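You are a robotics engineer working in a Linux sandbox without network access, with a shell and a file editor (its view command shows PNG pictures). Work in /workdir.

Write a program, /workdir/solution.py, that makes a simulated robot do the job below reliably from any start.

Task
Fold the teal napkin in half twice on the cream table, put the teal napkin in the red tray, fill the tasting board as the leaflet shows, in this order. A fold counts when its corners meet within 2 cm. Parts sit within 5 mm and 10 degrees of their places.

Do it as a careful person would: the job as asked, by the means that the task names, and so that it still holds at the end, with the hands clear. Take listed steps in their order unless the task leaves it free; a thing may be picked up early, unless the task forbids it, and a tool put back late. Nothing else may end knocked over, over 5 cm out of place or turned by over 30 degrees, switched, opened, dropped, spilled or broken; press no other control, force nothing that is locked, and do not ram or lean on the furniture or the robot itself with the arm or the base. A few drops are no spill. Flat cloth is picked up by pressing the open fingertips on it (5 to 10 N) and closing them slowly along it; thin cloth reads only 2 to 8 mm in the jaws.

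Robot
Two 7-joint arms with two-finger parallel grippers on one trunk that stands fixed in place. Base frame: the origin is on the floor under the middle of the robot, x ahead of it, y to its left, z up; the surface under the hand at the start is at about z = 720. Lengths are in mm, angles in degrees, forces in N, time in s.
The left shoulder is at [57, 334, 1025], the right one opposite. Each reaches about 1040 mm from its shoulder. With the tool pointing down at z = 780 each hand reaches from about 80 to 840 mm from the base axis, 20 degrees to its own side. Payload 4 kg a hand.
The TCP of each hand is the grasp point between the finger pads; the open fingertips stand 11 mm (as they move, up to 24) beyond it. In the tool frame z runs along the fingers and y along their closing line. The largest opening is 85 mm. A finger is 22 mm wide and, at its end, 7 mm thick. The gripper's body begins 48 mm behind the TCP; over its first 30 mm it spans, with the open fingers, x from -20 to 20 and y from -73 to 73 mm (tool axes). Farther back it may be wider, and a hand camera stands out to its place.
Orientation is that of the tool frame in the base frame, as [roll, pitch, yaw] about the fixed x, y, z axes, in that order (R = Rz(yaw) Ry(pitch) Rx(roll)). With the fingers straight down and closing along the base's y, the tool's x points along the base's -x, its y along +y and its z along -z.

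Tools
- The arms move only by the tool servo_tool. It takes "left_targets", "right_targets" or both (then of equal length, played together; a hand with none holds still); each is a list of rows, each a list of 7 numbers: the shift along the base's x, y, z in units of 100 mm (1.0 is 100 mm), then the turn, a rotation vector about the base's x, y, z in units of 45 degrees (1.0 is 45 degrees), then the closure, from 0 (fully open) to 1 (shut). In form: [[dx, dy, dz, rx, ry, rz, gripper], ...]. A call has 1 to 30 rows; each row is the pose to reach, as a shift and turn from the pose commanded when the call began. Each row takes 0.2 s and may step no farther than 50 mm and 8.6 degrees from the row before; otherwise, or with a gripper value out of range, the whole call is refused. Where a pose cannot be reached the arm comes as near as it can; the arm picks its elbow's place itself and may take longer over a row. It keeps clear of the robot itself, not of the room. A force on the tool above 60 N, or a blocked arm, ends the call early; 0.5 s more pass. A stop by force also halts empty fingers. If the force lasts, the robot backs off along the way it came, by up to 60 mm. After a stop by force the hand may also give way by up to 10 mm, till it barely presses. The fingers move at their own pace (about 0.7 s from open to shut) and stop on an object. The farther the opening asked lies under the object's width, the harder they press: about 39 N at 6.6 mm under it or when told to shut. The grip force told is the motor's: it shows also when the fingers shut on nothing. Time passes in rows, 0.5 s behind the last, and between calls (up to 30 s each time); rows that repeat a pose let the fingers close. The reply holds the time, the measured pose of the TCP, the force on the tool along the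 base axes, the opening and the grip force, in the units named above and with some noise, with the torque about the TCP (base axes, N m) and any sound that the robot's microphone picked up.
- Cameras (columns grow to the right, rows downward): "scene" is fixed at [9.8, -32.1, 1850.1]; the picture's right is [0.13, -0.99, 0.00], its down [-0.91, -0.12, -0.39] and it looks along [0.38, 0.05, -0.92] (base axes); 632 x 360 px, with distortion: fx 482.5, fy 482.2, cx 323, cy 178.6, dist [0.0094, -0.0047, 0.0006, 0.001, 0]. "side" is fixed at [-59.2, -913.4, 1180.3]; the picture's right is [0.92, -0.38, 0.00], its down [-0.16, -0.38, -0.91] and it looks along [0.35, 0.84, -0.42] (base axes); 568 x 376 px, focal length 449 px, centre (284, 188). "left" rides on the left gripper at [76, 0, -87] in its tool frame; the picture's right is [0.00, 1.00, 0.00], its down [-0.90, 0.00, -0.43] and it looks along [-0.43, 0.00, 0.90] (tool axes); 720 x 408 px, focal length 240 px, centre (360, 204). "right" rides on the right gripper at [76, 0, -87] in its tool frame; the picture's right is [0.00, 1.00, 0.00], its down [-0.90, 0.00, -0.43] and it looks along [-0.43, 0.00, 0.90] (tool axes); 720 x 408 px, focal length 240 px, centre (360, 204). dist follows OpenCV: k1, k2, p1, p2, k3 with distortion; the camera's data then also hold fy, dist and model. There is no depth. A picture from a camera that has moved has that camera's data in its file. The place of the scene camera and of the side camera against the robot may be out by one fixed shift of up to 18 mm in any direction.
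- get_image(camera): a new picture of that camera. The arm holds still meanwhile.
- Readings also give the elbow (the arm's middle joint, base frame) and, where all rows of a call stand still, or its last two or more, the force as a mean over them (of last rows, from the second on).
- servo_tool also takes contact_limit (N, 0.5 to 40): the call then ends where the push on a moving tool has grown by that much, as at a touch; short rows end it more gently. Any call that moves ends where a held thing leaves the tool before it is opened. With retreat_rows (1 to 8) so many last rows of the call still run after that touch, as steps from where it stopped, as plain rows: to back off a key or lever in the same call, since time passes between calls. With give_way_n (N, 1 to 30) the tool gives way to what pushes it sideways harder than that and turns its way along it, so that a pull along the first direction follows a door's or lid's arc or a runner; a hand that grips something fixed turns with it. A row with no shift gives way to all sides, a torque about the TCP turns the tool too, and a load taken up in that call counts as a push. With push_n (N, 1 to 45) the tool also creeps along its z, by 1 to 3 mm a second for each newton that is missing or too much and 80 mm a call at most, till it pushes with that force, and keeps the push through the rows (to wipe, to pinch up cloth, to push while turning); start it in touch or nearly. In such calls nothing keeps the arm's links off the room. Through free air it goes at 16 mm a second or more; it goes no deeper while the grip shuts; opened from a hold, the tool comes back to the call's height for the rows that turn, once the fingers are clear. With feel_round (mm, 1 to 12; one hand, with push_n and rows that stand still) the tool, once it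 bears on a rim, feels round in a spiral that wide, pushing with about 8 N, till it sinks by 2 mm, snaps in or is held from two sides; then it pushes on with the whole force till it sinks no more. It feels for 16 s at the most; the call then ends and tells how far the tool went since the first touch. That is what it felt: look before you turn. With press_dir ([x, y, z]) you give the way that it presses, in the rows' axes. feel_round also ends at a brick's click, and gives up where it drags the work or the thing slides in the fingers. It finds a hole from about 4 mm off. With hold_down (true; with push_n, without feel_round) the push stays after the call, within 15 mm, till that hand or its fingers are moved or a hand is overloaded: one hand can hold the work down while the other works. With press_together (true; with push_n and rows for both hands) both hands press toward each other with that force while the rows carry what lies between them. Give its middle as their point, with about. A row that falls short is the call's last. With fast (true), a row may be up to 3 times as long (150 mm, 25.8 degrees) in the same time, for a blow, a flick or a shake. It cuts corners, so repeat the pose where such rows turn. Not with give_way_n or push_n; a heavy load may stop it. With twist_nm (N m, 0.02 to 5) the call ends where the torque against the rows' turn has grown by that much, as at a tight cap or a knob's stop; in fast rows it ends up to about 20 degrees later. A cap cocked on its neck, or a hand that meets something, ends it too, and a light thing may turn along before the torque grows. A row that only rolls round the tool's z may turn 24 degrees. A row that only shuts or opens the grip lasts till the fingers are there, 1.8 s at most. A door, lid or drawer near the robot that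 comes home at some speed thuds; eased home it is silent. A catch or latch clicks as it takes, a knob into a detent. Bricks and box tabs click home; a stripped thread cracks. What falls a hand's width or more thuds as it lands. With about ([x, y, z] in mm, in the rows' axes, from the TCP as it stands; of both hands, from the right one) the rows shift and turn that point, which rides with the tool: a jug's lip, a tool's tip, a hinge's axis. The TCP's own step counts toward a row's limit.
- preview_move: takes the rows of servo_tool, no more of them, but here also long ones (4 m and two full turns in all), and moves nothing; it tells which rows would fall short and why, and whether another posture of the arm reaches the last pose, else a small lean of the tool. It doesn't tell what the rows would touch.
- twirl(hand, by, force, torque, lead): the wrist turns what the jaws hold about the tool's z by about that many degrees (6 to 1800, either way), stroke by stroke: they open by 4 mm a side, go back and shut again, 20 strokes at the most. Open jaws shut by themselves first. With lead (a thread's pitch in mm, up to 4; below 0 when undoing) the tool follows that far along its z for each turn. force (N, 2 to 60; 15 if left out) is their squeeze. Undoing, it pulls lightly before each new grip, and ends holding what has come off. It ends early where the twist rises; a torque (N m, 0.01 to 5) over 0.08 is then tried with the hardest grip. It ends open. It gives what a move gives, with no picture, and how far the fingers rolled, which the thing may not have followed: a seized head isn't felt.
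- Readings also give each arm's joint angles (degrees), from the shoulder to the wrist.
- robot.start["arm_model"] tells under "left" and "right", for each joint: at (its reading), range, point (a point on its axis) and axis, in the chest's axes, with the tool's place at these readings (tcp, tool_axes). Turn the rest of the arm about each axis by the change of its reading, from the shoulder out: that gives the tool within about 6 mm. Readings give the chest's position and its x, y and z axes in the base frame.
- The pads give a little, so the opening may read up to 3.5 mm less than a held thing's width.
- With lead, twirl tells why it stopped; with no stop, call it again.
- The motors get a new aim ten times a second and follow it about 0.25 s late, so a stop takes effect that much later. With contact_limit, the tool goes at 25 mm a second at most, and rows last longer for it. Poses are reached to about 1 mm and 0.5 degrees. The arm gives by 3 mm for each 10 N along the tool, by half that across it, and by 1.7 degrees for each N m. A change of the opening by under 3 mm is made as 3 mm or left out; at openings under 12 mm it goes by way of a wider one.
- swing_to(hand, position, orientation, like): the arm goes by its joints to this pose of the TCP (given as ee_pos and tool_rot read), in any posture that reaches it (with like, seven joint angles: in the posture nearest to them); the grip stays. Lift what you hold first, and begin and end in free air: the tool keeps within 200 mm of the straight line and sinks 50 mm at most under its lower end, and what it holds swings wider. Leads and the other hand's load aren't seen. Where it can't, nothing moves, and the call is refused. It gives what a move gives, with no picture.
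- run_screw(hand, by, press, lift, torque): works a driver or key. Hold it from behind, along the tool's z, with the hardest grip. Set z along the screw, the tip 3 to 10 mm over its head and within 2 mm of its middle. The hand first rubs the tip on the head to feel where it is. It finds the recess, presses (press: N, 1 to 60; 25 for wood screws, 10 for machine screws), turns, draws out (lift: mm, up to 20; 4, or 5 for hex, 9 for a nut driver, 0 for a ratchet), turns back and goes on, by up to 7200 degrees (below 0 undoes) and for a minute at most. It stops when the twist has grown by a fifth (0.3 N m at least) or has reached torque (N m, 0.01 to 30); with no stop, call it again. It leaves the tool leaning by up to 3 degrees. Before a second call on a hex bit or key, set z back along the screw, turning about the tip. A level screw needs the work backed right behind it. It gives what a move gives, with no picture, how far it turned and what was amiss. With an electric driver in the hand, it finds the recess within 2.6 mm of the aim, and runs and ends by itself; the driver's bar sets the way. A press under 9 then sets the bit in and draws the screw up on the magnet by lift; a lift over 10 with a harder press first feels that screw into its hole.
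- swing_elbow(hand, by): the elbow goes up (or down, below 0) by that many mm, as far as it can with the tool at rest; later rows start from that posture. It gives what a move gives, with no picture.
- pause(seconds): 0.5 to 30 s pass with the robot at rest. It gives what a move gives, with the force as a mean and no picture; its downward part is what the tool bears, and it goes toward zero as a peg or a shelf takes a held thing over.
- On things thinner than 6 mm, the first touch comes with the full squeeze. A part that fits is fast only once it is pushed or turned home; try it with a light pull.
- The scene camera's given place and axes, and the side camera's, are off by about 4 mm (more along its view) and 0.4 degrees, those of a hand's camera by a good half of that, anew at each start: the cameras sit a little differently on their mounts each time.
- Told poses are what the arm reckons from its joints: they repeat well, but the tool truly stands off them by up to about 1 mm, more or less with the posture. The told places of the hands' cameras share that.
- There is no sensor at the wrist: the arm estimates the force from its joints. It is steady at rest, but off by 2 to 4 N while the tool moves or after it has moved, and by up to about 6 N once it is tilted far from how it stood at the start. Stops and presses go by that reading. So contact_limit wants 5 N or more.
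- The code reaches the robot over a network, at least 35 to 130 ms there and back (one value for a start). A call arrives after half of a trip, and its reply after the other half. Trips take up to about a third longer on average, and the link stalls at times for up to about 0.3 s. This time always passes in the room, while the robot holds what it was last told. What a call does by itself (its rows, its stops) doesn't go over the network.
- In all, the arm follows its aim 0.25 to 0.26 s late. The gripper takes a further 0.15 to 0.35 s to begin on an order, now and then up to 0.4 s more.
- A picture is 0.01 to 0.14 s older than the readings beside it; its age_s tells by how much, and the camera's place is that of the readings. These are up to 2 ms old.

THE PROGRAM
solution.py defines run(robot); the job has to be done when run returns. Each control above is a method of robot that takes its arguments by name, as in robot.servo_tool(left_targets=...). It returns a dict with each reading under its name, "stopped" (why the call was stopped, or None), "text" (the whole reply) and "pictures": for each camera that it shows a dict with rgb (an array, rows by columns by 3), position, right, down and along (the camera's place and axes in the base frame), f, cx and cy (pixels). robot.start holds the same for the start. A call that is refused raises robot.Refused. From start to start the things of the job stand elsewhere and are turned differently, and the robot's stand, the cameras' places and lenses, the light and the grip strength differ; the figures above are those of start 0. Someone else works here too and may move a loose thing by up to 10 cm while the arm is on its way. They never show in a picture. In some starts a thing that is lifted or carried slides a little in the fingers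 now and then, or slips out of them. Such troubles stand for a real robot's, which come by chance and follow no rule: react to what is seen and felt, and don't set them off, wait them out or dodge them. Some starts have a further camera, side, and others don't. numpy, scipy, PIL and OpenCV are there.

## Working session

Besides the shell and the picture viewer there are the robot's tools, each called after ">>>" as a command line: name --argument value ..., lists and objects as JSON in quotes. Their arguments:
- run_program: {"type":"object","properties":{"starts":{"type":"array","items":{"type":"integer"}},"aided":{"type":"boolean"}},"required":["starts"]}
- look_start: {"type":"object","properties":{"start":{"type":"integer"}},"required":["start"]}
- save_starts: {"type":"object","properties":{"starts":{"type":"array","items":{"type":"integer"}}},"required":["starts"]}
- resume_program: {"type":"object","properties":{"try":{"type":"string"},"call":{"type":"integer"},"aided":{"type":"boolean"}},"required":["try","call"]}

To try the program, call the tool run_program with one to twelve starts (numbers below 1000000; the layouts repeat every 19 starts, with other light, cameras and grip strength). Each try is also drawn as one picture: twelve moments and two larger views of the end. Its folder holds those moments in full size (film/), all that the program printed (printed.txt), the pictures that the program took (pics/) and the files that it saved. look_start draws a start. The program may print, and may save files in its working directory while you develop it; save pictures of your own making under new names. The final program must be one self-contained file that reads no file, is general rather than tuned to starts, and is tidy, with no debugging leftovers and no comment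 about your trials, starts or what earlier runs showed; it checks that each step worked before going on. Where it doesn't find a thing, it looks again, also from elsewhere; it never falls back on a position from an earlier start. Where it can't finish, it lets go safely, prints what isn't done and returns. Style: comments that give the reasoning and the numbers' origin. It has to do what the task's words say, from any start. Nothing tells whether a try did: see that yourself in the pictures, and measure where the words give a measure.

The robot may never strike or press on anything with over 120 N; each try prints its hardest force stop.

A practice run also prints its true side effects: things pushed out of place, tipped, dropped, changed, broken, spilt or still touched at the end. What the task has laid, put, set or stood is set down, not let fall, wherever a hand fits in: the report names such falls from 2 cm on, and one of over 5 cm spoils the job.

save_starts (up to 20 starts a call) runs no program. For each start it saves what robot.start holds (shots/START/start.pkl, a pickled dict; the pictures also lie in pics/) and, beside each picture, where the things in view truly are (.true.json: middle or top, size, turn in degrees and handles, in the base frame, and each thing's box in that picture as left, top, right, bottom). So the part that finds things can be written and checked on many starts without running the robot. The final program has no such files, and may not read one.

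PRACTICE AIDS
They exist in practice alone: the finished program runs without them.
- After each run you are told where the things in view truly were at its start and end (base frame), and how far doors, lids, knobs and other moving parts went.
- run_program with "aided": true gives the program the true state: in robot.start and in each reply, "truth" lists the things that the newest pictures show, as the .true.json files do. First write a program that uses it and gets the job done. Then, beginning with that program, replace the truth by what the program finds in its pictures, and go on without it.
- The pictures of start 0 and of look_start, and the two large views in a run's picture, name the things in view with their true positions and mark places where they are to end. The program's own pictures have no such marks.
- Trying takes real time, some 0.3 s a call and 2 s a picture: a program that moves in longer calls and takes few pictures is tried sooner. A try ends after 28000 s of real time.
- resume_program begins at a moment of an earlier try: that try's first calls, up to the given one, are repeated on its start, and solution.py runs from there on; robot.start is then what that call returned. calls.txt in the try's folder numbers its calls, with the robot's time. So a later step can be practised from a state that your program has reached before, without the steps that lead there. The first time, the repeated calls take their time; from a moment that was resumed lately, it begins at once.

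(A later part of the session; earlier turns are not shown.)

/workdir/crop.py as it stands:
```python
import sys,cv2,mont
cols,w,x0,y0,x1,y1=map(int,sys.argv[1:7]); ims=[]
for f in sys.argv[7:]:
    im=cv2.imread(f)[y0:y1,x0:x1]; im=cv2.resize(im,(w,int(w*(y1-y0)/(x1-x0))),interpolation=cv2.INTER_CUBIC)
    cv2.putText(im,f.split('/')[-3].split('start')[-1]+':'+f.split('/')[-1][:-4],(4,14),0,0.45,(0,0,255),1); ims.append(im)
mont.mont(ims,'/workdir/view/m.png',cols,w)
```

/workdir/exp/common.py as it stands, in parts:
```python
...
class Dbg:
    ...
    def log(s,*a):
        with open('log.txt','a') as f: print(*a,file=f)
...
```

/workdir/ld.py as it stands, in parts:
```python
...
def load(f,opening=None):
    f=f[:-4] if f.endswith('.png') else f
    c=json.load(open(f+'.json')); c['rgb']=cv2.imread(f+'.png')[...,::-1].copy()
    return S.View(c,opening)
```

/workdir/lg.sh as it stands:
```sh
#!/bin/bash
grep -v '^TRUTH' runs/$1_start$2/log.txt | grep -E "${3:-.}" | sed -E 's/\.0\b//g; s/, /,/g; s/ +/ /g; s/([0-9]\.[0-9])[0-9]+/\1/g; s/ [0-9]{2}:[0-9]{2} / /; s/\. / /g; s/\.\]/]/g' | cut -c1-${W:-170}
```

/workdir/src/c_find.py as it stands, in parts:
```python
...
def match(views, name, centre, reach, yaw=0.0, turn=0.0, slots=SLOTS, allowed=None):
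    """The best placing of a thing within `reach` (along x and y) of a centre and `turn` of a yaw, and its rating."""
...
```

View /workdir/view/m.png

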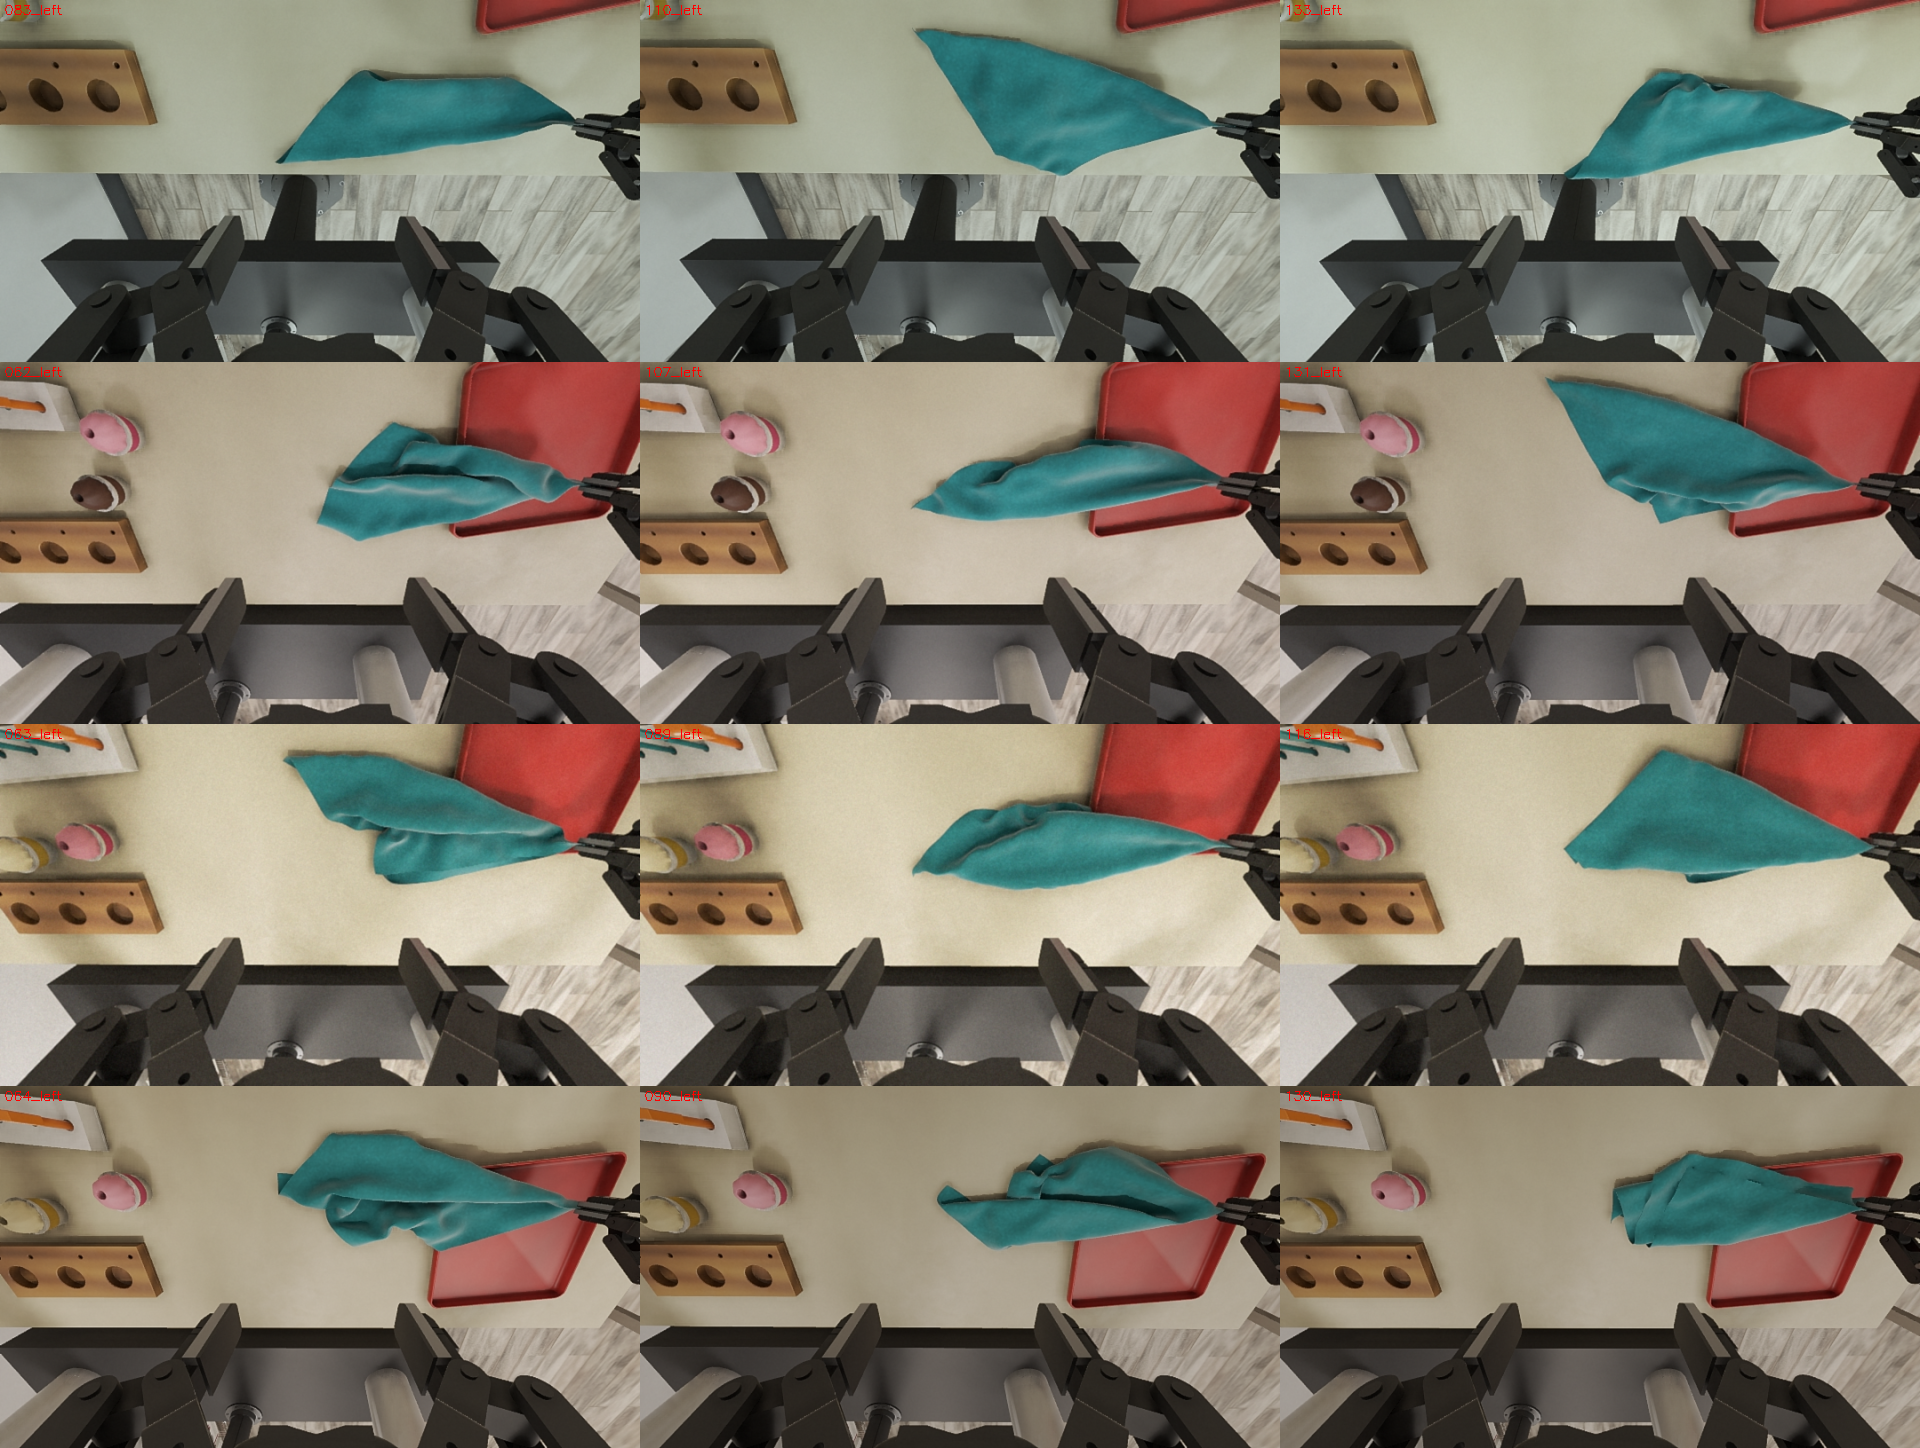

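```bash
cd /workdir && cat exp/e10.py; sed -n 1,200p src/c_find.py | grep -n 'def \|^class\|^[A-Z]' ; sed -n '/^class Scout/,$p' src/c_find.py; python3 - <<'E'
import pickle
s=pickle.load(open('/workdir/shots/0/start.pkl','rb'))
m=s['arm_model']['left']
for k,v in m.items(): print(k,v)
E
```

```text
def run(robot):
    a=X(robot); k=start_no(); dbg.cap=250; dbg.V=dict(crease=1,dc=k//19%2,stretch=(4,14)[k%2])
    job=Job(a,Room()); scout=Scout(job); parts=Parts(job,scout); tray=Tray(job,scout)
    try:
        n=Napkin(job,scout.survey().centre); log('SURVEY',a.reply['clock'],time.strftime('%M:%S'))
        if k>=1900:
            job.park('right')
            for name,step in parts.steps():
                log('STEP',name,a.reply['clock'])
                try: job.retry(step,lambda:parts.recover(name.split()[0] if 'taster' in name else 'rack'),2)
                except GiveUp as e: log('GIVEUP',name,repr(e))
            job.view('left',job.room.things['board'].centre,330,180)
        else:
            n.choose_spot(); tray.clear_away(n.spot,n.centre); parts.clear_away(n.spot)
            c=n.spread(); log('FLAT',a.reply['clock'],time.strftime('%M:%S'))
            c=n.square_up(c)
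            if c is None: raise GiveUp('not square')
            n.first_fold(c); n.second_fold(); n.folded(); log('FOLDED',a.reply['clock'])
            tray.slide_to(np.zeros(2),n.centre); n.into_tray()
    except (GiveUp,Limit) as e: log('GIVEUP',repr(e))
    log('END',a.reply['clock'],time.strftime('%M:%S'))
7:BOARD_TOP, TASTER_TOP, RACK_TOP, RACK_FLOOR = 20.0, 59.0, 29.0, 7.0
8:WELLS = dict(zip(FLAVOURS, [(-8, 88), (-8, 8), (-8, -72)]))
9:HOLES = {(30, 108): "number", (30, 54): "spoon", (30, -26): "spoon", (30, -106): "spoon"}
10:Peg = namedtuple("Peg", "length thickness width end bore squeeze_to depth")
11:PEGS = {   # end and bore are the radii of its lower end and of its hole; a wafer is brittle, so it gets a light grip
14:SLOTS = {y: kind for y, kind in zip(range(-120, 121, 40), ["number"] + 3 * ["spoon"] + 3 * ["wafer"])}
15:SHAPES = {   # footprint, height and rounding
21:def lattice(xs, ys, zs):
25:def rings(centres, radii, z, count=8):
30:def frames(size, offsets, z, count=4):
37:def peg_points(kind, place, foot):
44:def model(name, slots=SLOTS):
47:        def near(insets):
56:        def face(ys):
70:def rate(views, groups, centres, yaw):
83:def match(views, name, centre, reach, yaw=0.0, turn=0.0, slots=SLOTS, allowed=None):
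100:class Scout:
106:    def __init__(self, job):
109:    def spot(self, name, views, centre, reach, turn=None):
113:        def free(centres):   # the leaflet has pictures of tasters, and the rack has dark spots
124:    def search(self, name, centre=None):
137:    def confirm(self, name, view):
144:    def survey(self):
170:    def holes(self, view):
176:    def calibrate(self, hand, name, height):
class Scout:
    """Finds things with the hands' cameras and keeps the room up to date."""

    SURE = {"table": 0.5, "leaflet": 0.4, "board": 0.7, "tray": 0.7, "rack": 0.65, **dict.fromkeys(FLAVOURS, 0.5)}
    TURN = {"board": 20, "rack": 20, "tray": 45}

    def __init__(self, job):
        self.job, self.arms, self.room = job, job.arms, job.room

    def spot(self, name, views, centre, reach, turn=None):
        """Notes where a thing is if the views show it within reach of a centre; tells whether they do."""
        room = self.room

        def free(centres):   # the leaflet has pictures of tasters, and the rack has dark spots
            others = [room.things[other] for other in ("leaflet", "rack") if other in room.things]
            return np.all([box.distance(centres) > 12 for box in others] + [room.table.distance(centres) < -12], axis=0)

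        box, rating = match(views, name, centre, reach, room.things[name].yaw if name in room.things else 0.0,
                            self.TURN.get(name, 0) if turn is None else turn, room.slots, free if name in FLAVOURS else None)
        dbg.found(name, box, rating)  #D
        if rating > self.SURE[name]:
            room.things[name] = box
        return rating > self.SURE[name]

    def search(self, name, centre=None):
        """Looks for a thing round the place where it should be: from two sides, then from higher up and farther."""
        hand = "right" if name == "tray" else "left"
        centre = self.room.things[name].centre if centre is None else centre
        self.job.park(OTHER[hand])
        for height, yaw, aside, reach in ((340, 180, 50, 130), (450, 90, 120, 250), (450, 180, 140, 380)):
            yaw = yaw if hand == "left" else -yaw
            # The picture is wide but not tall, so the two views lie one behind the other.
            views = [self.job.view(hand, centre + side * aside * heading(yaw), height, yaw) for side in (1, -1)]
            if self.spot(name, views, centre, reach):
                return
        raise GiveUp(f"the {name} is not to be seen")

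    def confirm(self, name, view):
        """Finds a thing more exactly in a close view, which also shows whether someone has moved it."""
        box = self.room.things[name]
        if not self.spot(name, [view], box.centre, 8, min(self.TURN.get(name, 0), 2)):
            raise Setback(f"the {name} was not where it had been")
        return self.room.things[name]

    def survey(self):
        """Finds everything; gives the middle of the napkin. The first views are from above the tallest things."""
        arms, room, views = self.arms, self.room, {hand: [] for hand in HANDS}
        self.job.straighten("left")
        for left, right in ((330, -400), (130, -230)):
            self.job.go({"left": Pose([400, left, 1050], 90), "right": Pose([450, right, 1050], -90)}, step=45)
            for hand in HANDS:
                views[hand].append(arms.picture(hand))
        everywhere = views["left"] + views["right"]
        room.table, rating = match(everywhere, "table", (580, -75), 180)
        dbg.found("table", room.table, rating)  #D
        if rating < self.SURE["table"]:
            raise GiveUp("the table is not to be seen")
        for name, hand, local, reach in (("leaflet", "left", (190, 380), (50, 120)), ("board", "left", (-100, 300), (170, 250)),
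                                         ("rack", "left", (40, 300), (130, 200)), ("tray", "right", (0, -300), (200, 250))):
            if not self.spot(name, views[hand], room.table.place(local), reach):
                self.search(name, room.table.place(local))
        self.job.retry(lambda: self.calibrate("right", "tray", 400), lambda: self.search("tray"))
        self.job.retry(lambda: self.calibrate("left", "board", 215), lambda: self.search("board"))
        behind = room.things["board"].place((140, -20))
        close = [self.job.view("left", behind + [0, y], 400, 180) for y in (120, -120)]
        for name in FLAVOURS:
            if not self.spot(name, close, behind, (230, 380)):
                self.search(name, behind)
        return max((Outline(view, room) for view in everywhere + close), key=lambda outline: outline.area * (1 + outline.whole))

    def holes(self, view):
        """For each of the board's small holes that a view shows: its place on the board, and where it is seen."""
        board = self.room.things["board"]
        seen = [(local, view.hole(at(board.place(local), TABLE + BOARD_TOP), PEGS[kind].bore)) for local, kind in HOLES.items()]
        return [(local, place) for local, place in seen if place is not None]

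    def calibrate(self, hand, name, height):
        """Finds how far a camera sits off its told place: that error turns with the hand, while a thing stays put."""
        yaws = (25, 205) if hand == "left" else (-90, -270)
        seen = []
        for yaw in yaws:
            view = self.job.view(hand, self.room.things[name].centre, height, yaw)
            box = self.confirm(name, view)
            marks = self.holes(view) if name == "board" else [((0, 0), at(box.centre, TABLE + box.height))]
            seen += [(view, local, place) for local, place in marks]
        # The unknowns are the thing's shift and turn, and the camera's shift; a slight pull to 0 settles what is not seen.
        rows, errors = [0.05 * np.eye(6)], [np.zeros(6)]
        for view, local, place in seen:
            ray, arm = place - view.position, box.place(local) - box.centre
            moves = view.axes[:, :2] - np.outer(view.axes[:, 2], ray[:2] / ray[2])
            rows.append(np.column_stack([np.eye(2), perp(arm) / 100, -moves.T]))
            errors.append(place[:2] - box.place(local))
        fit = np.linalg.lstsq(np.concatenate(rows), np.concatenate(errors), rcond=None)[0]
        box.centre, box.yaw = box.centre + fit[:2], box.yaw + np.degrees(fit[2] / 100)
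        self.arms.lens[hand] += fit[3:]
        dbg.log('lens', hand, fit[3:].round(1), len(seen), np.abs(np.concatenate(rows) @ fit - np.concatenate(errors))[6:].max().round(1)); dbg.found(name, box, 9)  #D
at [-34.04, 33.88, -69.58, 92.77, 32.45, 76.44, 139.74]
range [[-175.0, 175.0], [-126.0, 126.0], [-175.0, 175.0], [2.0, 145.0], [-175.0, 175.0], [-117.0, 117.0], [-175.0, 175.0]]
point [[60.0, 330.0, -128.4], [57.0, 334.5, 0.0], [150.6, 405.4, 174.7], [244.9, 466.4, 352.6], [396.6, 330.7, 307.1], [475.0, 264.0, 282.3], [474.8, 263.7, 114.8]]
axis [[0.0, 0.0, -1.0], [-0.5598, 0.8287, 0.0], [0.462, 0.3121, 0.8302], [0.4494, 0.7247, -0.5224], [0.7414, -0.6288, -0.2344], [0.6466, 0.7628, -0.0009], [-0.0005, -0.0008, -1.0]]
slides [False, False, False, False, False, False, False]
tcp [474.8, 263.6, -27.2]
tool_axes [[-1.0, 0.0004, 0.0005], [0.0004, 1.0, -0.0008], [-0.0005, -0.0008, -1.0]]
```

```bash
cd /workdir && for s in 41 43 47 52 39 55; do echo == $s; W=200 ./lg.sh 045 $s | sed -n '/^FLAT/,$p' | grep -v 'found\|area' | awk '/SETBACK/{c++} c<1' ; done; tail -22 runs/045_start43/calls.txt | head -8
```

```text
== 41
FLAT 423.3 19:14
 pinched l 2/25 r 2/27
439 #193 pinched [[583,11,725],[589,-301,722],[314,-310,721],[310,4,724]] d 312 275 314 273 x 419 413 top 740 open 0.8
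444.7 #195 hang [[211,8,755],[220,-301,758],[199,-305,758],[187,7,762]] d 309 21 312 25 x 313 310 top 909 open 0.1
447.9 #197 dipped [[177,8,600],[185,-301,603],[170,-314,652],[161,-4,628]] d 309 53 311 34 x 326 299 top 761 open 0.1
454 #199 dragged [[388,9,721],[389,-303,721],[388,-306,722],[391,8,723]] d 312 3 314 4 x 315 311 top 748 open 0.4
TEXT 461.8 ['left hand out of reach,approached as far as the arm can: row 4 (row 4: joint 6 at its end (1 is at the shoulder); short by 22 mm and 0 degrees)[[383,236,1277],[384,-336,1293]]']
== 43
FLAT 257.2 07:55
 pinched l 2/37 r 2/37
271.7 #124 pinched [[307,-221,725],[309,91,728],[583,88,721],[578,-227,724]] d 312 274 315 271 x 414 417 top 738 open 0.8
276.6 #126 hang [[237,-221,762],[233,90,762],[255,90,751],[268,-221,756]] d 311 25 311 32 x 312 313 top 909 open 0.1
280 #128 dipped [[177,-220,607],[176,90,609],[187,91,599],[196,-221,600]] d 310 15 312 20 x 311 312 top 754 open 0.1
285.8 #130 dragged [[392,-221,728],[390,90,728],[385,91,722],[390,-224,721]] d 311 8 315 8 x 312 314 top 748 open 0.5
TEXT 294 ['left hand out of reach,approached as far as the arm can: row 4 (row 4: joint 6 at its end (1 is at the shoulder); short by 36 mm and 0 degrees)[[385,269,1285],[393,-289,1279]]']
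== 47
FLAT 260.2 08:45
 pinched l 2/26 r 2/26
276.7 #124 pinched [[402,-225,724],[376,85,722],[653,90,721],[659,-220,729]] d 311 277 310 257 x 403 416 top 743 open 0.8
281.5 #126 hang [[343,-213,761],[346,96,760],[361,91,752],[368,-216,758]] d 309 18 307 25 x 305 313 top 909 open 0.1
284.9 #128 dipped [[285,-214,605],[284,96,606],[297,92,597],[303,-217,603]] d 310 16 309 18 x 306 314 top 754 open 0.1
290.2 #130 dragged [[463,-213,728],[462,97,721],[459,94,722],[463,-219,721]] d 310 4 313 9 x 307 316 top 749 open 0.4
303.1 #135 look [[463,-213,728],[462,97,721],[459,94,722],[462,-219,721]] d 310 4 313 9 x 307 316 top 728 open 0.5
313.5 #140 creased [[463,-213,728],[462,97,721],[459,94,722],[462,-219,721]] d 310 4 313 9 x 307 316 top 728 open 0.5
325.1 #147 look [[668,-145,729],[360,-134,721],[363,-137,722],[673,-146,721]] d 308 4 310 9 x 305 313 top 729 open 0.5
 pinched l 3.1/20 r 12.5/16
 again l 3.1/19 r 2.7/26
352.1 #157 pinched [[643,-144,728],[401,-136,722],[391,-134,721],[656,-140,721]] d 242 10 265 15 x 252 255 top 753 open 0.4
356.7 #159 hang [[360,-149,772],[326,-144,771],[332,-135,749],[337,-127,751]] d 34 25 10 38 x 39 28 top 913 open 0.0
359.9 #161 dipped [[310,-148,626],[286,-144,624],[288,-134,602],[296,-127,603]] d 24 24 11 34 x 35 29 top 768 open 0.0
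364.3 #163 dragged [[427,-152,721],[417,-143,725],[402,-136,728],[405,-135,726]] d 14 17 4 28 x 30 14 top 762 open 0.2
TEXT 371.6 ['left hand out of reach,approached as far as the arm can: row 4 (row 4: joint 6 at its end (1 is at the shoulder); short by 8 mm and 0 degrees)[[404,284,1263],[398,-271,1269]]']
== 52
FLAT 253.9 08:50
 pinched l 2/34 r 2/34
268.6 #125 pinched [[576,-301,724],[303,-292,721],[316,20,724],[589,10,726]] d 273 312 273 311 x 413 416 top 744 open 0.8
274.1 #127 hang [[206,-296,754],[192,-295,761],[189,15,759],[217,13,755]] d 16 310 28 309 x 312 309 top 909 open 0.1
277.3 #129 dipped [[220,-295,721],[167,-295,626],[167,16,624],[199,15,721]] d 109 311 102 311 x 330 326 top 755 open 0.2
283.3 #131 dragged [[512,-301,721],[391,-298,721],[388,14,723],[445,6,721]] d 121 312 58 314 x 339 309 top 748 open 0.4
TEXT 289.6 ['left hand out of reach,approached as far as the arm can: row 4 (row 4: joint 6 at its end (1 is at the shoulder); short by 20 mm and 0 degrees)[[379,233,1281],[379,-430,1281]]']
== 39
FLAT 291.9 09:23
 pinched l 1.9/39 r 1.9/39
308.3 #140 pinched [[631,-346,723],[375,-326,721],[403,-16,725],[650,-38,730]] d 257 311 248 309 x 401 398 top 744 open 0.8
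313.2 #142 hang [[355,-346,770],[325,-334,764],[329,-32,759],[348,-39,760]] d 33 302 20 307 x 315 296 top 908 open 0.1
316.9 #144 dipped [[304,-346,616],[266,-331,610],[285,-32,606],[297,-39,607]] d 41 300 14 307 x 315 294 top 754 open 0.1
322.2 #146 dragged [[479,-345,721],[469,-337,722],[467,-33,728],[471,-32,721]] d 13 304 8 313 x 312 305 top 751 open 0.4
335.7 #151 look [[479,-345,721],[469,-336,722],[467,-34,728],[471,-32,721]] d 13 302 8 313 x 311 304 top 735 open 0.5
345.9 #156 creased [[477,-344,721],[467,-335,722],[468,-34,728],[471,-32,721]] d 13 301 8 312 x 310 303 top 734 open 0.5
357.6 #163 look [[680,-253,721],[671,-261,723],[370,-243,728],[369,-239,721]] d 12 302 8 311 x 310 303 top 734 open 0.5
 pinched l 4.9/5 r 3.2/39
 again l 4.1/10 r 3.2/39
 again l 2.7/39 r 3.2/39
395.5 #174 pinched [[649,-258,721],[642,-262,723],[404,-248,728],[403,-244,721]] d 8 238 8 246 x 245 240 top 755 open 0.4
400.2 #176 hang [[338,-254,761],[395,-244,777],[327,-251,773],[338,-244,767]] d 60 68 14 12 x 17 58 top 914 open 0.0
403.6 #178 dipped [[287,-254,616],[343,-245,633],[275,-251,627],[287,-243,621]] d 59 69 16 12 x 17 57 top 768 open 0.0
408.2 #180 dragged [[418,-256,721],[438,-261,721],[423,-252,730],[421,-249,722]] d 21 20 9 8 x 11 21 top 764 open 0.2
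427.9 #187 look [[418,-256,721],[438,-261,721],[423,-252,730],[421,-249,722]] d 21 20 9 8 x 11 21 top 749 open 0.2
DONE folding the napkin 430.8 16:51
437.3 #192 look [[418,-256,721],[438,-261,721],[423,-252,730],[421,-249,722]] d 21 20 9 8 x 11 21 top 749 open 0.2
448.8 #199 look [[455,-363,721],[467,-380,721],[461,-363,730],[462,-360,722]] d 21 20 9 8 x 11 21 top 748 open 0.2
448.8 #199 staged [[455,-363,721],[467,-380,721],[461,-363,730],[462,-360,722]] d 21 20 9 8 x 11 21 top 748 open 0.2
 turn -40 left 1 [-1 -1]
 pinch right [ 609.8 -388.9 744.9] -219 [0 0] op 46 w 1.9 32
462.4 #205 spine [[460,-364,721],[472,-382,721],[469,-371,726],[467,-361,722]] d 22 12 11 8 x 12 22 top 764 open 0.2
467.6 #207 drawn [[639,-483,726],[646,-503,725],[646,-495,744],[646,-482,727]] d 21 21 21 7 x 23 21 top 775 open 0.2
481.4 #213 look [[639,-483,726],[646,-504,725],[647,-485,741],[647,-483,727]] d 22 25 14 8 x 17 21 top 758 open 0.2
DONE putting the napkin in the tray 481.4 19:26
DONE putting the tray back 481.4 19:26
DONE clearing the left hand 481.4 19:26
DONE clearing the right hand 484.6 19:30
484.6 #215 END [[639,-483,726],[646,-504,725],[647,-485,741],[647,-483,727]] d 22 25 14 8 x 17 21 top 758 open 0.2
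== 55
FLAT 326.1 12:18
 pinched l 2.1/39 r 2.1/39
340.3 #148 pinched [[399,-353,723],[392,-41,723],[661,-37,721],[676,-342,721]] d 312 269 305 277 x 410 414 top 737 open 0.8
345.1 #150 hang [[343,-348,758],[340,-38,759],[357,-43,757],[361,-345,755]] d 310 18 302 18 x 305 308 top 909 open 0.1
348.5 #152 dipped [[290,-348,603],[285,-38,606],[295,-42,602],[302,-345,600]] d 310 11 303 13 x 306 308 top 754 open 0.1
353.9 #154 dragged [[460,-348,724],[462,-37,724],[463,-40,722],[459,-346,721]] d 311 4 306 4 x 308 309 top 750 open 0.4
366.7 #159 look [[460,-348,724],[462,-37,724],[463,-40,722],[459,-346,721]] d 311 4 306 4 x 308 309 top 730 open 0.5
376.2 #164 creased [[460,-348,724],[462,-37,724],[463,-40,722],[459,-346,721]] d 311 4 306 4 x 308 309 top 730 open 0.5
387 #171 look [[674,-252,724],[365,-237,724],[368,-236,722],[672,-253,721]] d 309 4 304 4 x 306 307 top 729 open 0.5
 pinched l 2.1/30 r 3.1/40
 pinched l 8.1/7 r 3.1/40
 again l 2.3/39 r 3.1/40
428.9 #185 pinched [[643,-246,723],[401,-227,724],[402,-227,722],[643,-246,721]] d 243 2 242 2 x 242 243 top 757 open 0.3
433.8 #187 hang [[346,-241,768],[336,-239,773],[339,-236,772],[342,-237,763]] d 11 4 10 8 x 9 12 top 917 open 0.0
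437 #189 dipped [[293,-240,620],[281,-237,626],[284,-235,624],[288,-237,616]] d 14 4 9 7 x 11 12 top 773 open 0.0
441.4 #191 dragged [[424,-243,721],[419,-235,727],[421,-233,724],[416,-238,723]] d 11 4 7 10 x 11 6 top 769 open 0.2
461 #198 look [[423,-242,721],[419,-233,727],[420,-232,724],[415,-236,723]] d 12 3 6 10 x 11 6 top 735 open 0.2
DONE folding the napkin 463.6 20:13
469.9 #203 look [[423,-242,721],[419,-233,727],[420,-232,724],[415,-236,723]] d 12 3 6 10 x 11 6 top 735 open 0.2
482.8 #210 look [[608,-210,721],[617,-207,727],[618,-209,725],[614,-203,723]] d 11 3 7 9 x 11 6 top 735 open 0.2
482.8 #210 staged [[608,-210,721],[617,-207,727],[618,-209,725],[614,-203,723]] d 11 3 7 9 x 11 6 top 735 open 0.2
 turn -96 left 0 [-1 -0]
 pinch right [ 665.3 -350.7 744.7] -101 [-0 0] op 46 w 2.9 39.3
492.5 #216 spine [[608,-222,721],[615,-218,726],[617,-218,723],[614,-214,723]] d 9 4 5 10 x 10 5 top 748 open 0.2
497.5 #218 drawn [[578,-433,725],[576,-437,731],[578,-435,728],[578,-432,727]] d 7 4 3 2 x 4 7 top 753 open 0.2
506.9 #224 look [[576,-432,725],[575,-435,731],[577,-434,728],[576,-432,727]] d 7 4 2 2 x 4 5 top 750 open 0.2
DONE putting the napkin in the tray 506.9 23:12
DONE putting the tray back 520.8 24:13
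DONE clearing the left hand 520.8 24:13
DONE clearing the right hand 523.5 24:15
523.5 #236 END [[578,-341,725],[577,-344,731],[579,-343,728],[578,-341,727]] d 7 4 2 2 x 4 5 top 750 open 0.2
125 276.6 s servo_tool
126 276.6 s get_image
127 280.0 s servo_tool
128 280.1 s get_image
129 285.8 s servo_tool
130 285.9 s get_image
131 287.5 s servo_tool
132 290.6 s servo_tool
```

```bash
cd /workdir && cat f2.sh; for r in 039 040 041 042 043; do echo == $r; W=150 ./lg.sh $r 0 'pinched|again|dragged|^q|^Q|==|VAR' | sed -E 's/\[\[.*\]\]//' | head -40; done
```

```text
#!/bin/bash
F=""
for r in "$@"; do W=150 ./lg.sh ${r%_*} ${r#*_} | grep -vE "spot|area|grips|near|#3 look"; F="$F $(ls runs/${r%_*}_start${r#*_}/pics/*right.png | tail -5) $(ls runs/${r%_*}_start${r#*_}/pics/*scene.png | tail -1)"; done
python3 crop.py 6 280 220 60 520 330 $F
== 039
VARIANT /workdir/q/02.py fold2(n)
317.4 #12 pinched  d 241 5 250 8 x 246 246 top 753 open 0.4
317.4 #13 pinched  d 241 5 250 8 x 246 246 top 753 open 0.4
== 040
VARIANT /workdir/q/01.py fold2(n)
323 #13 pinched  d 241 4 246 7 x 246 241 top 753 open 0.4
332.9 #19 dragged  d 24 4 16 28 x 24 13 top 775 open 0.2
== 041
VARIANT /workdir/q/02.py fold2(n,opening=70,low=12,release=(20,0,40))
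317.4 #12 pinched  d 239 6 247 6 x 246 240 top 755 open 0.3
327.8 #18 dragged  d 31 2 15 15 x 30 16 top 767 open 0.2
== 042
VARIANT /workdir/q/01.py fold3(n)
317.8 #12 pinched  d 246 6 258 11 x 251 253 top 755 open 0.4
330.5 #19 dragged  d 45 23 15 24 x 25 35 top 764 open 0.2
== 043
VARIANT /workdir/q/02.py fold3(n,opening=66,stretch=6,dip=20,depth=(22,22))
326.4 #13 pinched  d 242 3 247 6 x 245 244 top 753 open 0.4
339.3 #20 dragged  d 6 2 7 4 x 6 6 top 763 open 0.2
```

```bash
cd /workdir && cat > af.py <<'E'
"""af.py RUN TAG1 TAG2 starts: pictures of the first TAG2 after each TAG1"""
import sys,re,glob
def files(run,s,t1,t2):
    d=f'runs/{run}_start{s}'; calls=[l.split() for l in open(d+'/calls.txt')]
    pics=[f for f in sorted(glob.glob(d+'/pics/*.png'),key=lambda f:int(f.split('/')[-1].split('_')[0])) if '/000_' not in f]
    gi=[c for c in calls if c[-1]=='get_image']; off=len(gi)-len(pics); out=[]; armed=False
    for l in open(d+'/log.txt'):
        m=re.match(r'\s*([\d.]+) (?:#\d+ )?(\w+)',l)
        if m and m[2]==t1: armed=True
        elif m and m[2]==t2 and armed:
            armed=False; cand=[i for i,c in enumerate(gi) if float(c[1])<float(m[1])+0.8]; out.append(pics[cand[-1]-off])
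    return out
for s in sys.argv[4:]: print(*files(sys.argv[1],s,sys.argv[2],sys.argv[3]))
E
python3 crop.py 6 320 200 20 520 280 $(python3 af.py 045 trailed look 38 39 41 42 43 44 47 50 52 55); for s in 39 41 43 44 47 52 55; do echo == $s; W=100 ./lg.sh 045 $s 'flat|trailed|hem|SETB' | sed -E 's/\[\[.*\]\]//' | head -12 | tr '\n' ';'; echo; done
```

```text
== 39
 hem 0 [127 29] span 313; flat True -1;215.2 #100 trailed  d 290 301 281 306 x 4;SETBACK the arm fell short of its aim;SETBACK the arm fell short of its aim;SETBACK the arm fell short of its aim;
== 41
 hem 0 [79 29] span 341;SETBACK no second corner shows;SETBACK no second corner shows;SETBACK no second corner shows; hem 1 [24 79] span 341; flat False -1;364.6 #162 trailed  d 312 293 298 280 x 434 ;SETBACK the arm fell short of its aim;SETBACK the arm fell short of its aim;SETBACK the arm fell short of its aim;SETBACK the arm fell short of its aim;SETBACK the arm fell short of its aim;
== 43
 hem 1 [143 74] span 344; flat False -1;188.9 #88 trailed  d 303 275 315 290 x 430;SETBACK the arm fell short of its aim;SETBACK the arm fell short of its aim;SETBACK the arm fell short of its aim;SETBACK the arm fell short of its aim;SETBACK the arm fell short of its aim;SETBACK the arm fell short of its aim;
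== 44
 hem 1 [142 104] span 327; flat False -1;196.5 #90 trailed  d 299 280 314 299 x 43;SETBACK the arm fell short of its aim;SETBACK the arm fell short of its aim;SETBACK the arm fell short of its aim;
== 47
 hem 1 [129 119] span 318; flat False -1;195 #88 trailed  d 298 282 310 292 x 433 4;SETBACK the arm fell short of its aim;SETBACK the arm fell short of its aim;SETBACK the arm fell short of its aim;
== 52
 hem 1 [138 119] span 318;SETBACK the napkin's corner is no longer where it was; flat True -1;196.7 #90 trailed  d 287 295 289 313 x 432 ;SETBACK the arm fell short of its aim;SETBACK the arm fell short of its aim;SETBACK the arm fell short of its aim;
== 55
 hem 1 [137 89] span 335; flat False -1;197.5 #88 trailed  d 296 263 307 293 x 431; flat True 1;269.1 #118 trailed  d 312 308 295 302 x 4;
```

View /workdir/view/m.png

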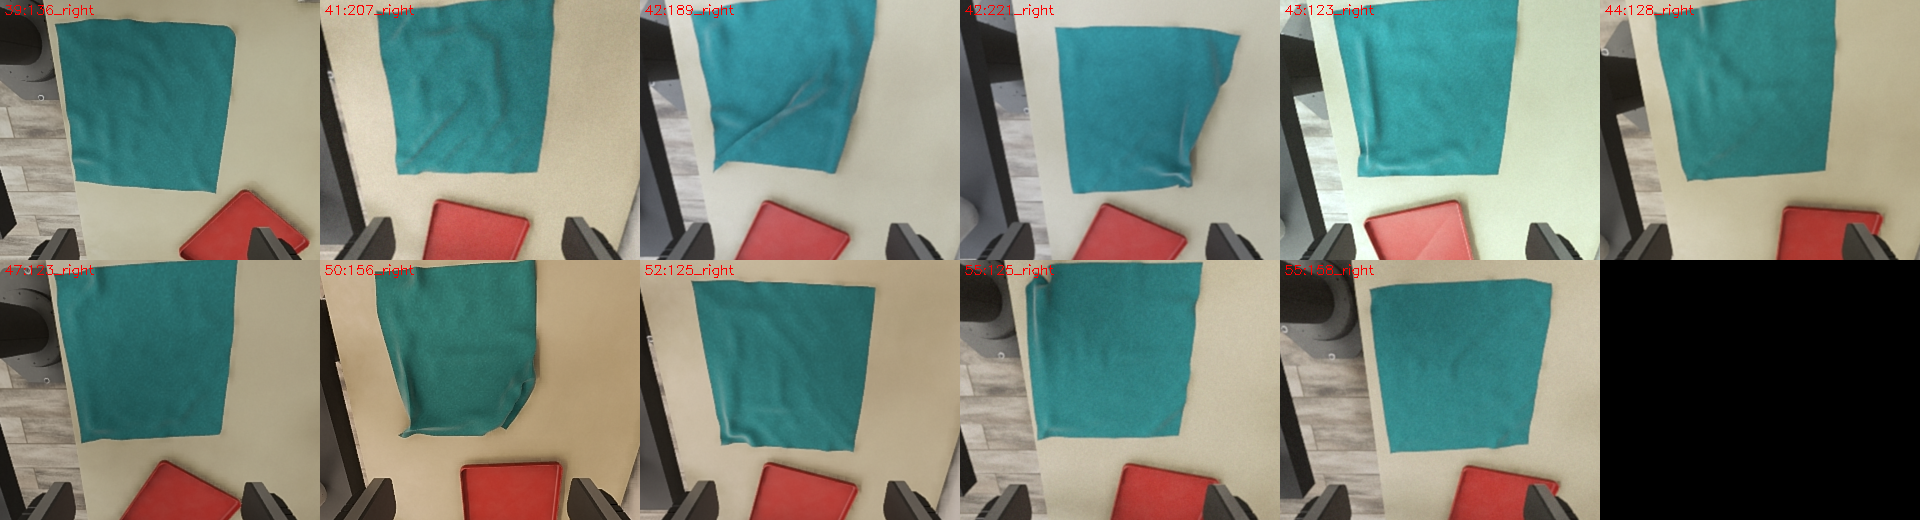

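```bash
cd /workdir && W=260 ./lg.sh 045 39 | sed -n '/trailed/,/^FLAT/p' | cut -c1-260;  W=260 ./lg.sh 045 43 | sed -n '/trailed/,/^FLAT/p' | cut -c1-260; W=260 ./lg.sh 045 50 'TEXT|STOP'
```

```text
215.2 #100 trailed [[661,-348,723],[373,-323,747],[376,-22,746],[656,-42,730]] d 290 301 281 306 x 434 399 top 751 open 0.8
237.8 #111 look [[660,-350,724],[350,-321,721],[360,-32,724],[655,-44,730]] d 311 289 295 306 x 437 412 top 730 open 0.9
 area 0.9 True [317 313] [([362,-34],98,[289,292]),([353,-322],99,[308,289]),([660,-350],86,[302,307]),([660,-38],108,[272,28])]
TEXT 241.3 ['left hand out of reach,approached as far as the arm can: row 13 (row 13: the arm would meet the other arm; short by 25 mm and 4 degrees)[[210,175,1386],[287,-370,1377]]']
SETBACK the arm fell short of its aim
SETBACK the arm fell short of its aim
250.9 #116 look [[660,-350,724],[350,-321,721],[360,-32,724],[655,-44,730]] d 311 289 295 306 x 437 412 top 730 open 0.9
 area 0.9 True [317 313] [([362,-34],98,[288,134]),([353,-322],100,[308,288]),([660,-350],85,[302,307]),([659,-38],109,[293,29])]
TEXT 254.2 ['left hand out of reach,approached as far as the arm can: row 12 (row 12: the arm would meet the other arm; short by 38 mm and 6 degrees)[[228,160,1371],[257,-370,1395]]']
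SETBACK the arm fell short of its aim
263.6 #121 look [[660,-350,724],[350,-321,721],[360,-32,724],[655,-44,730]] d 311 289 295 306 x 437 412 top 730 open 0.9
 area 0.9 True [317 313] [([361,-34],98,[289,134]),([353,-322],99,[309,289]),([660,-350],85,[303,308]),([663,-41],107,[29,306])]
281.4 #130 pulled [[666,-337,723],[351,-324,721],[377,-17,725],[678,-29,730]] d 315 308 301 308 x 431 440 top 730 open 1
291.9 #135 look [[665,-335,724],[352,-323,721],[376,-18,725],[668,-32,730]] d 313 306 292 303 x 429 430 top 730 open 0.9
 area 1.0 True [317 317] [([378,-20],98,[303,292]),([355,-324],99,[311,306]),([666,-335],88,[303,311]),([674,-26],106,[104,29])]
FLAT 291.9 09:23
188.9 #88 trailed [[301,-217,753],[312,84,721],[586,104,721],[589,-211,724]] d 303 275 315 290 x 430 405 top 753 open 0.8
215.9 #100 look [[285,-216,727],[287,79,728],[590,101,721],[588,-211,724]] d 295 304 312 303 x 440 418 top 735 open 0.9
 area 0.9 True [309 318] [([285,79],91,[248,302]),([282,-220],78,[303,73]),([588,-213],96,[308,302]),([588,98],94,[302,308])]
245.5 #114 pulled [[291,-219,726],[290,92,729],[601,81,721],[601,-233,723]] d 311 311 314 310 x 431 450 top 729 open 0.9
257.2 #119 look [[289,-217,726],[289,92,728],[600,80,721],[591,-227,724]] d 309 311 307 302 x 430 439 top 730 open 0.9
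 area 1.0 True [319 316] [([287,93],93,[309,311]),([289,-217],97,[301,308]),([592,-230],94,[306,302]),([599,78],93,[311,306])]
FLAT 257.2 07:55
```

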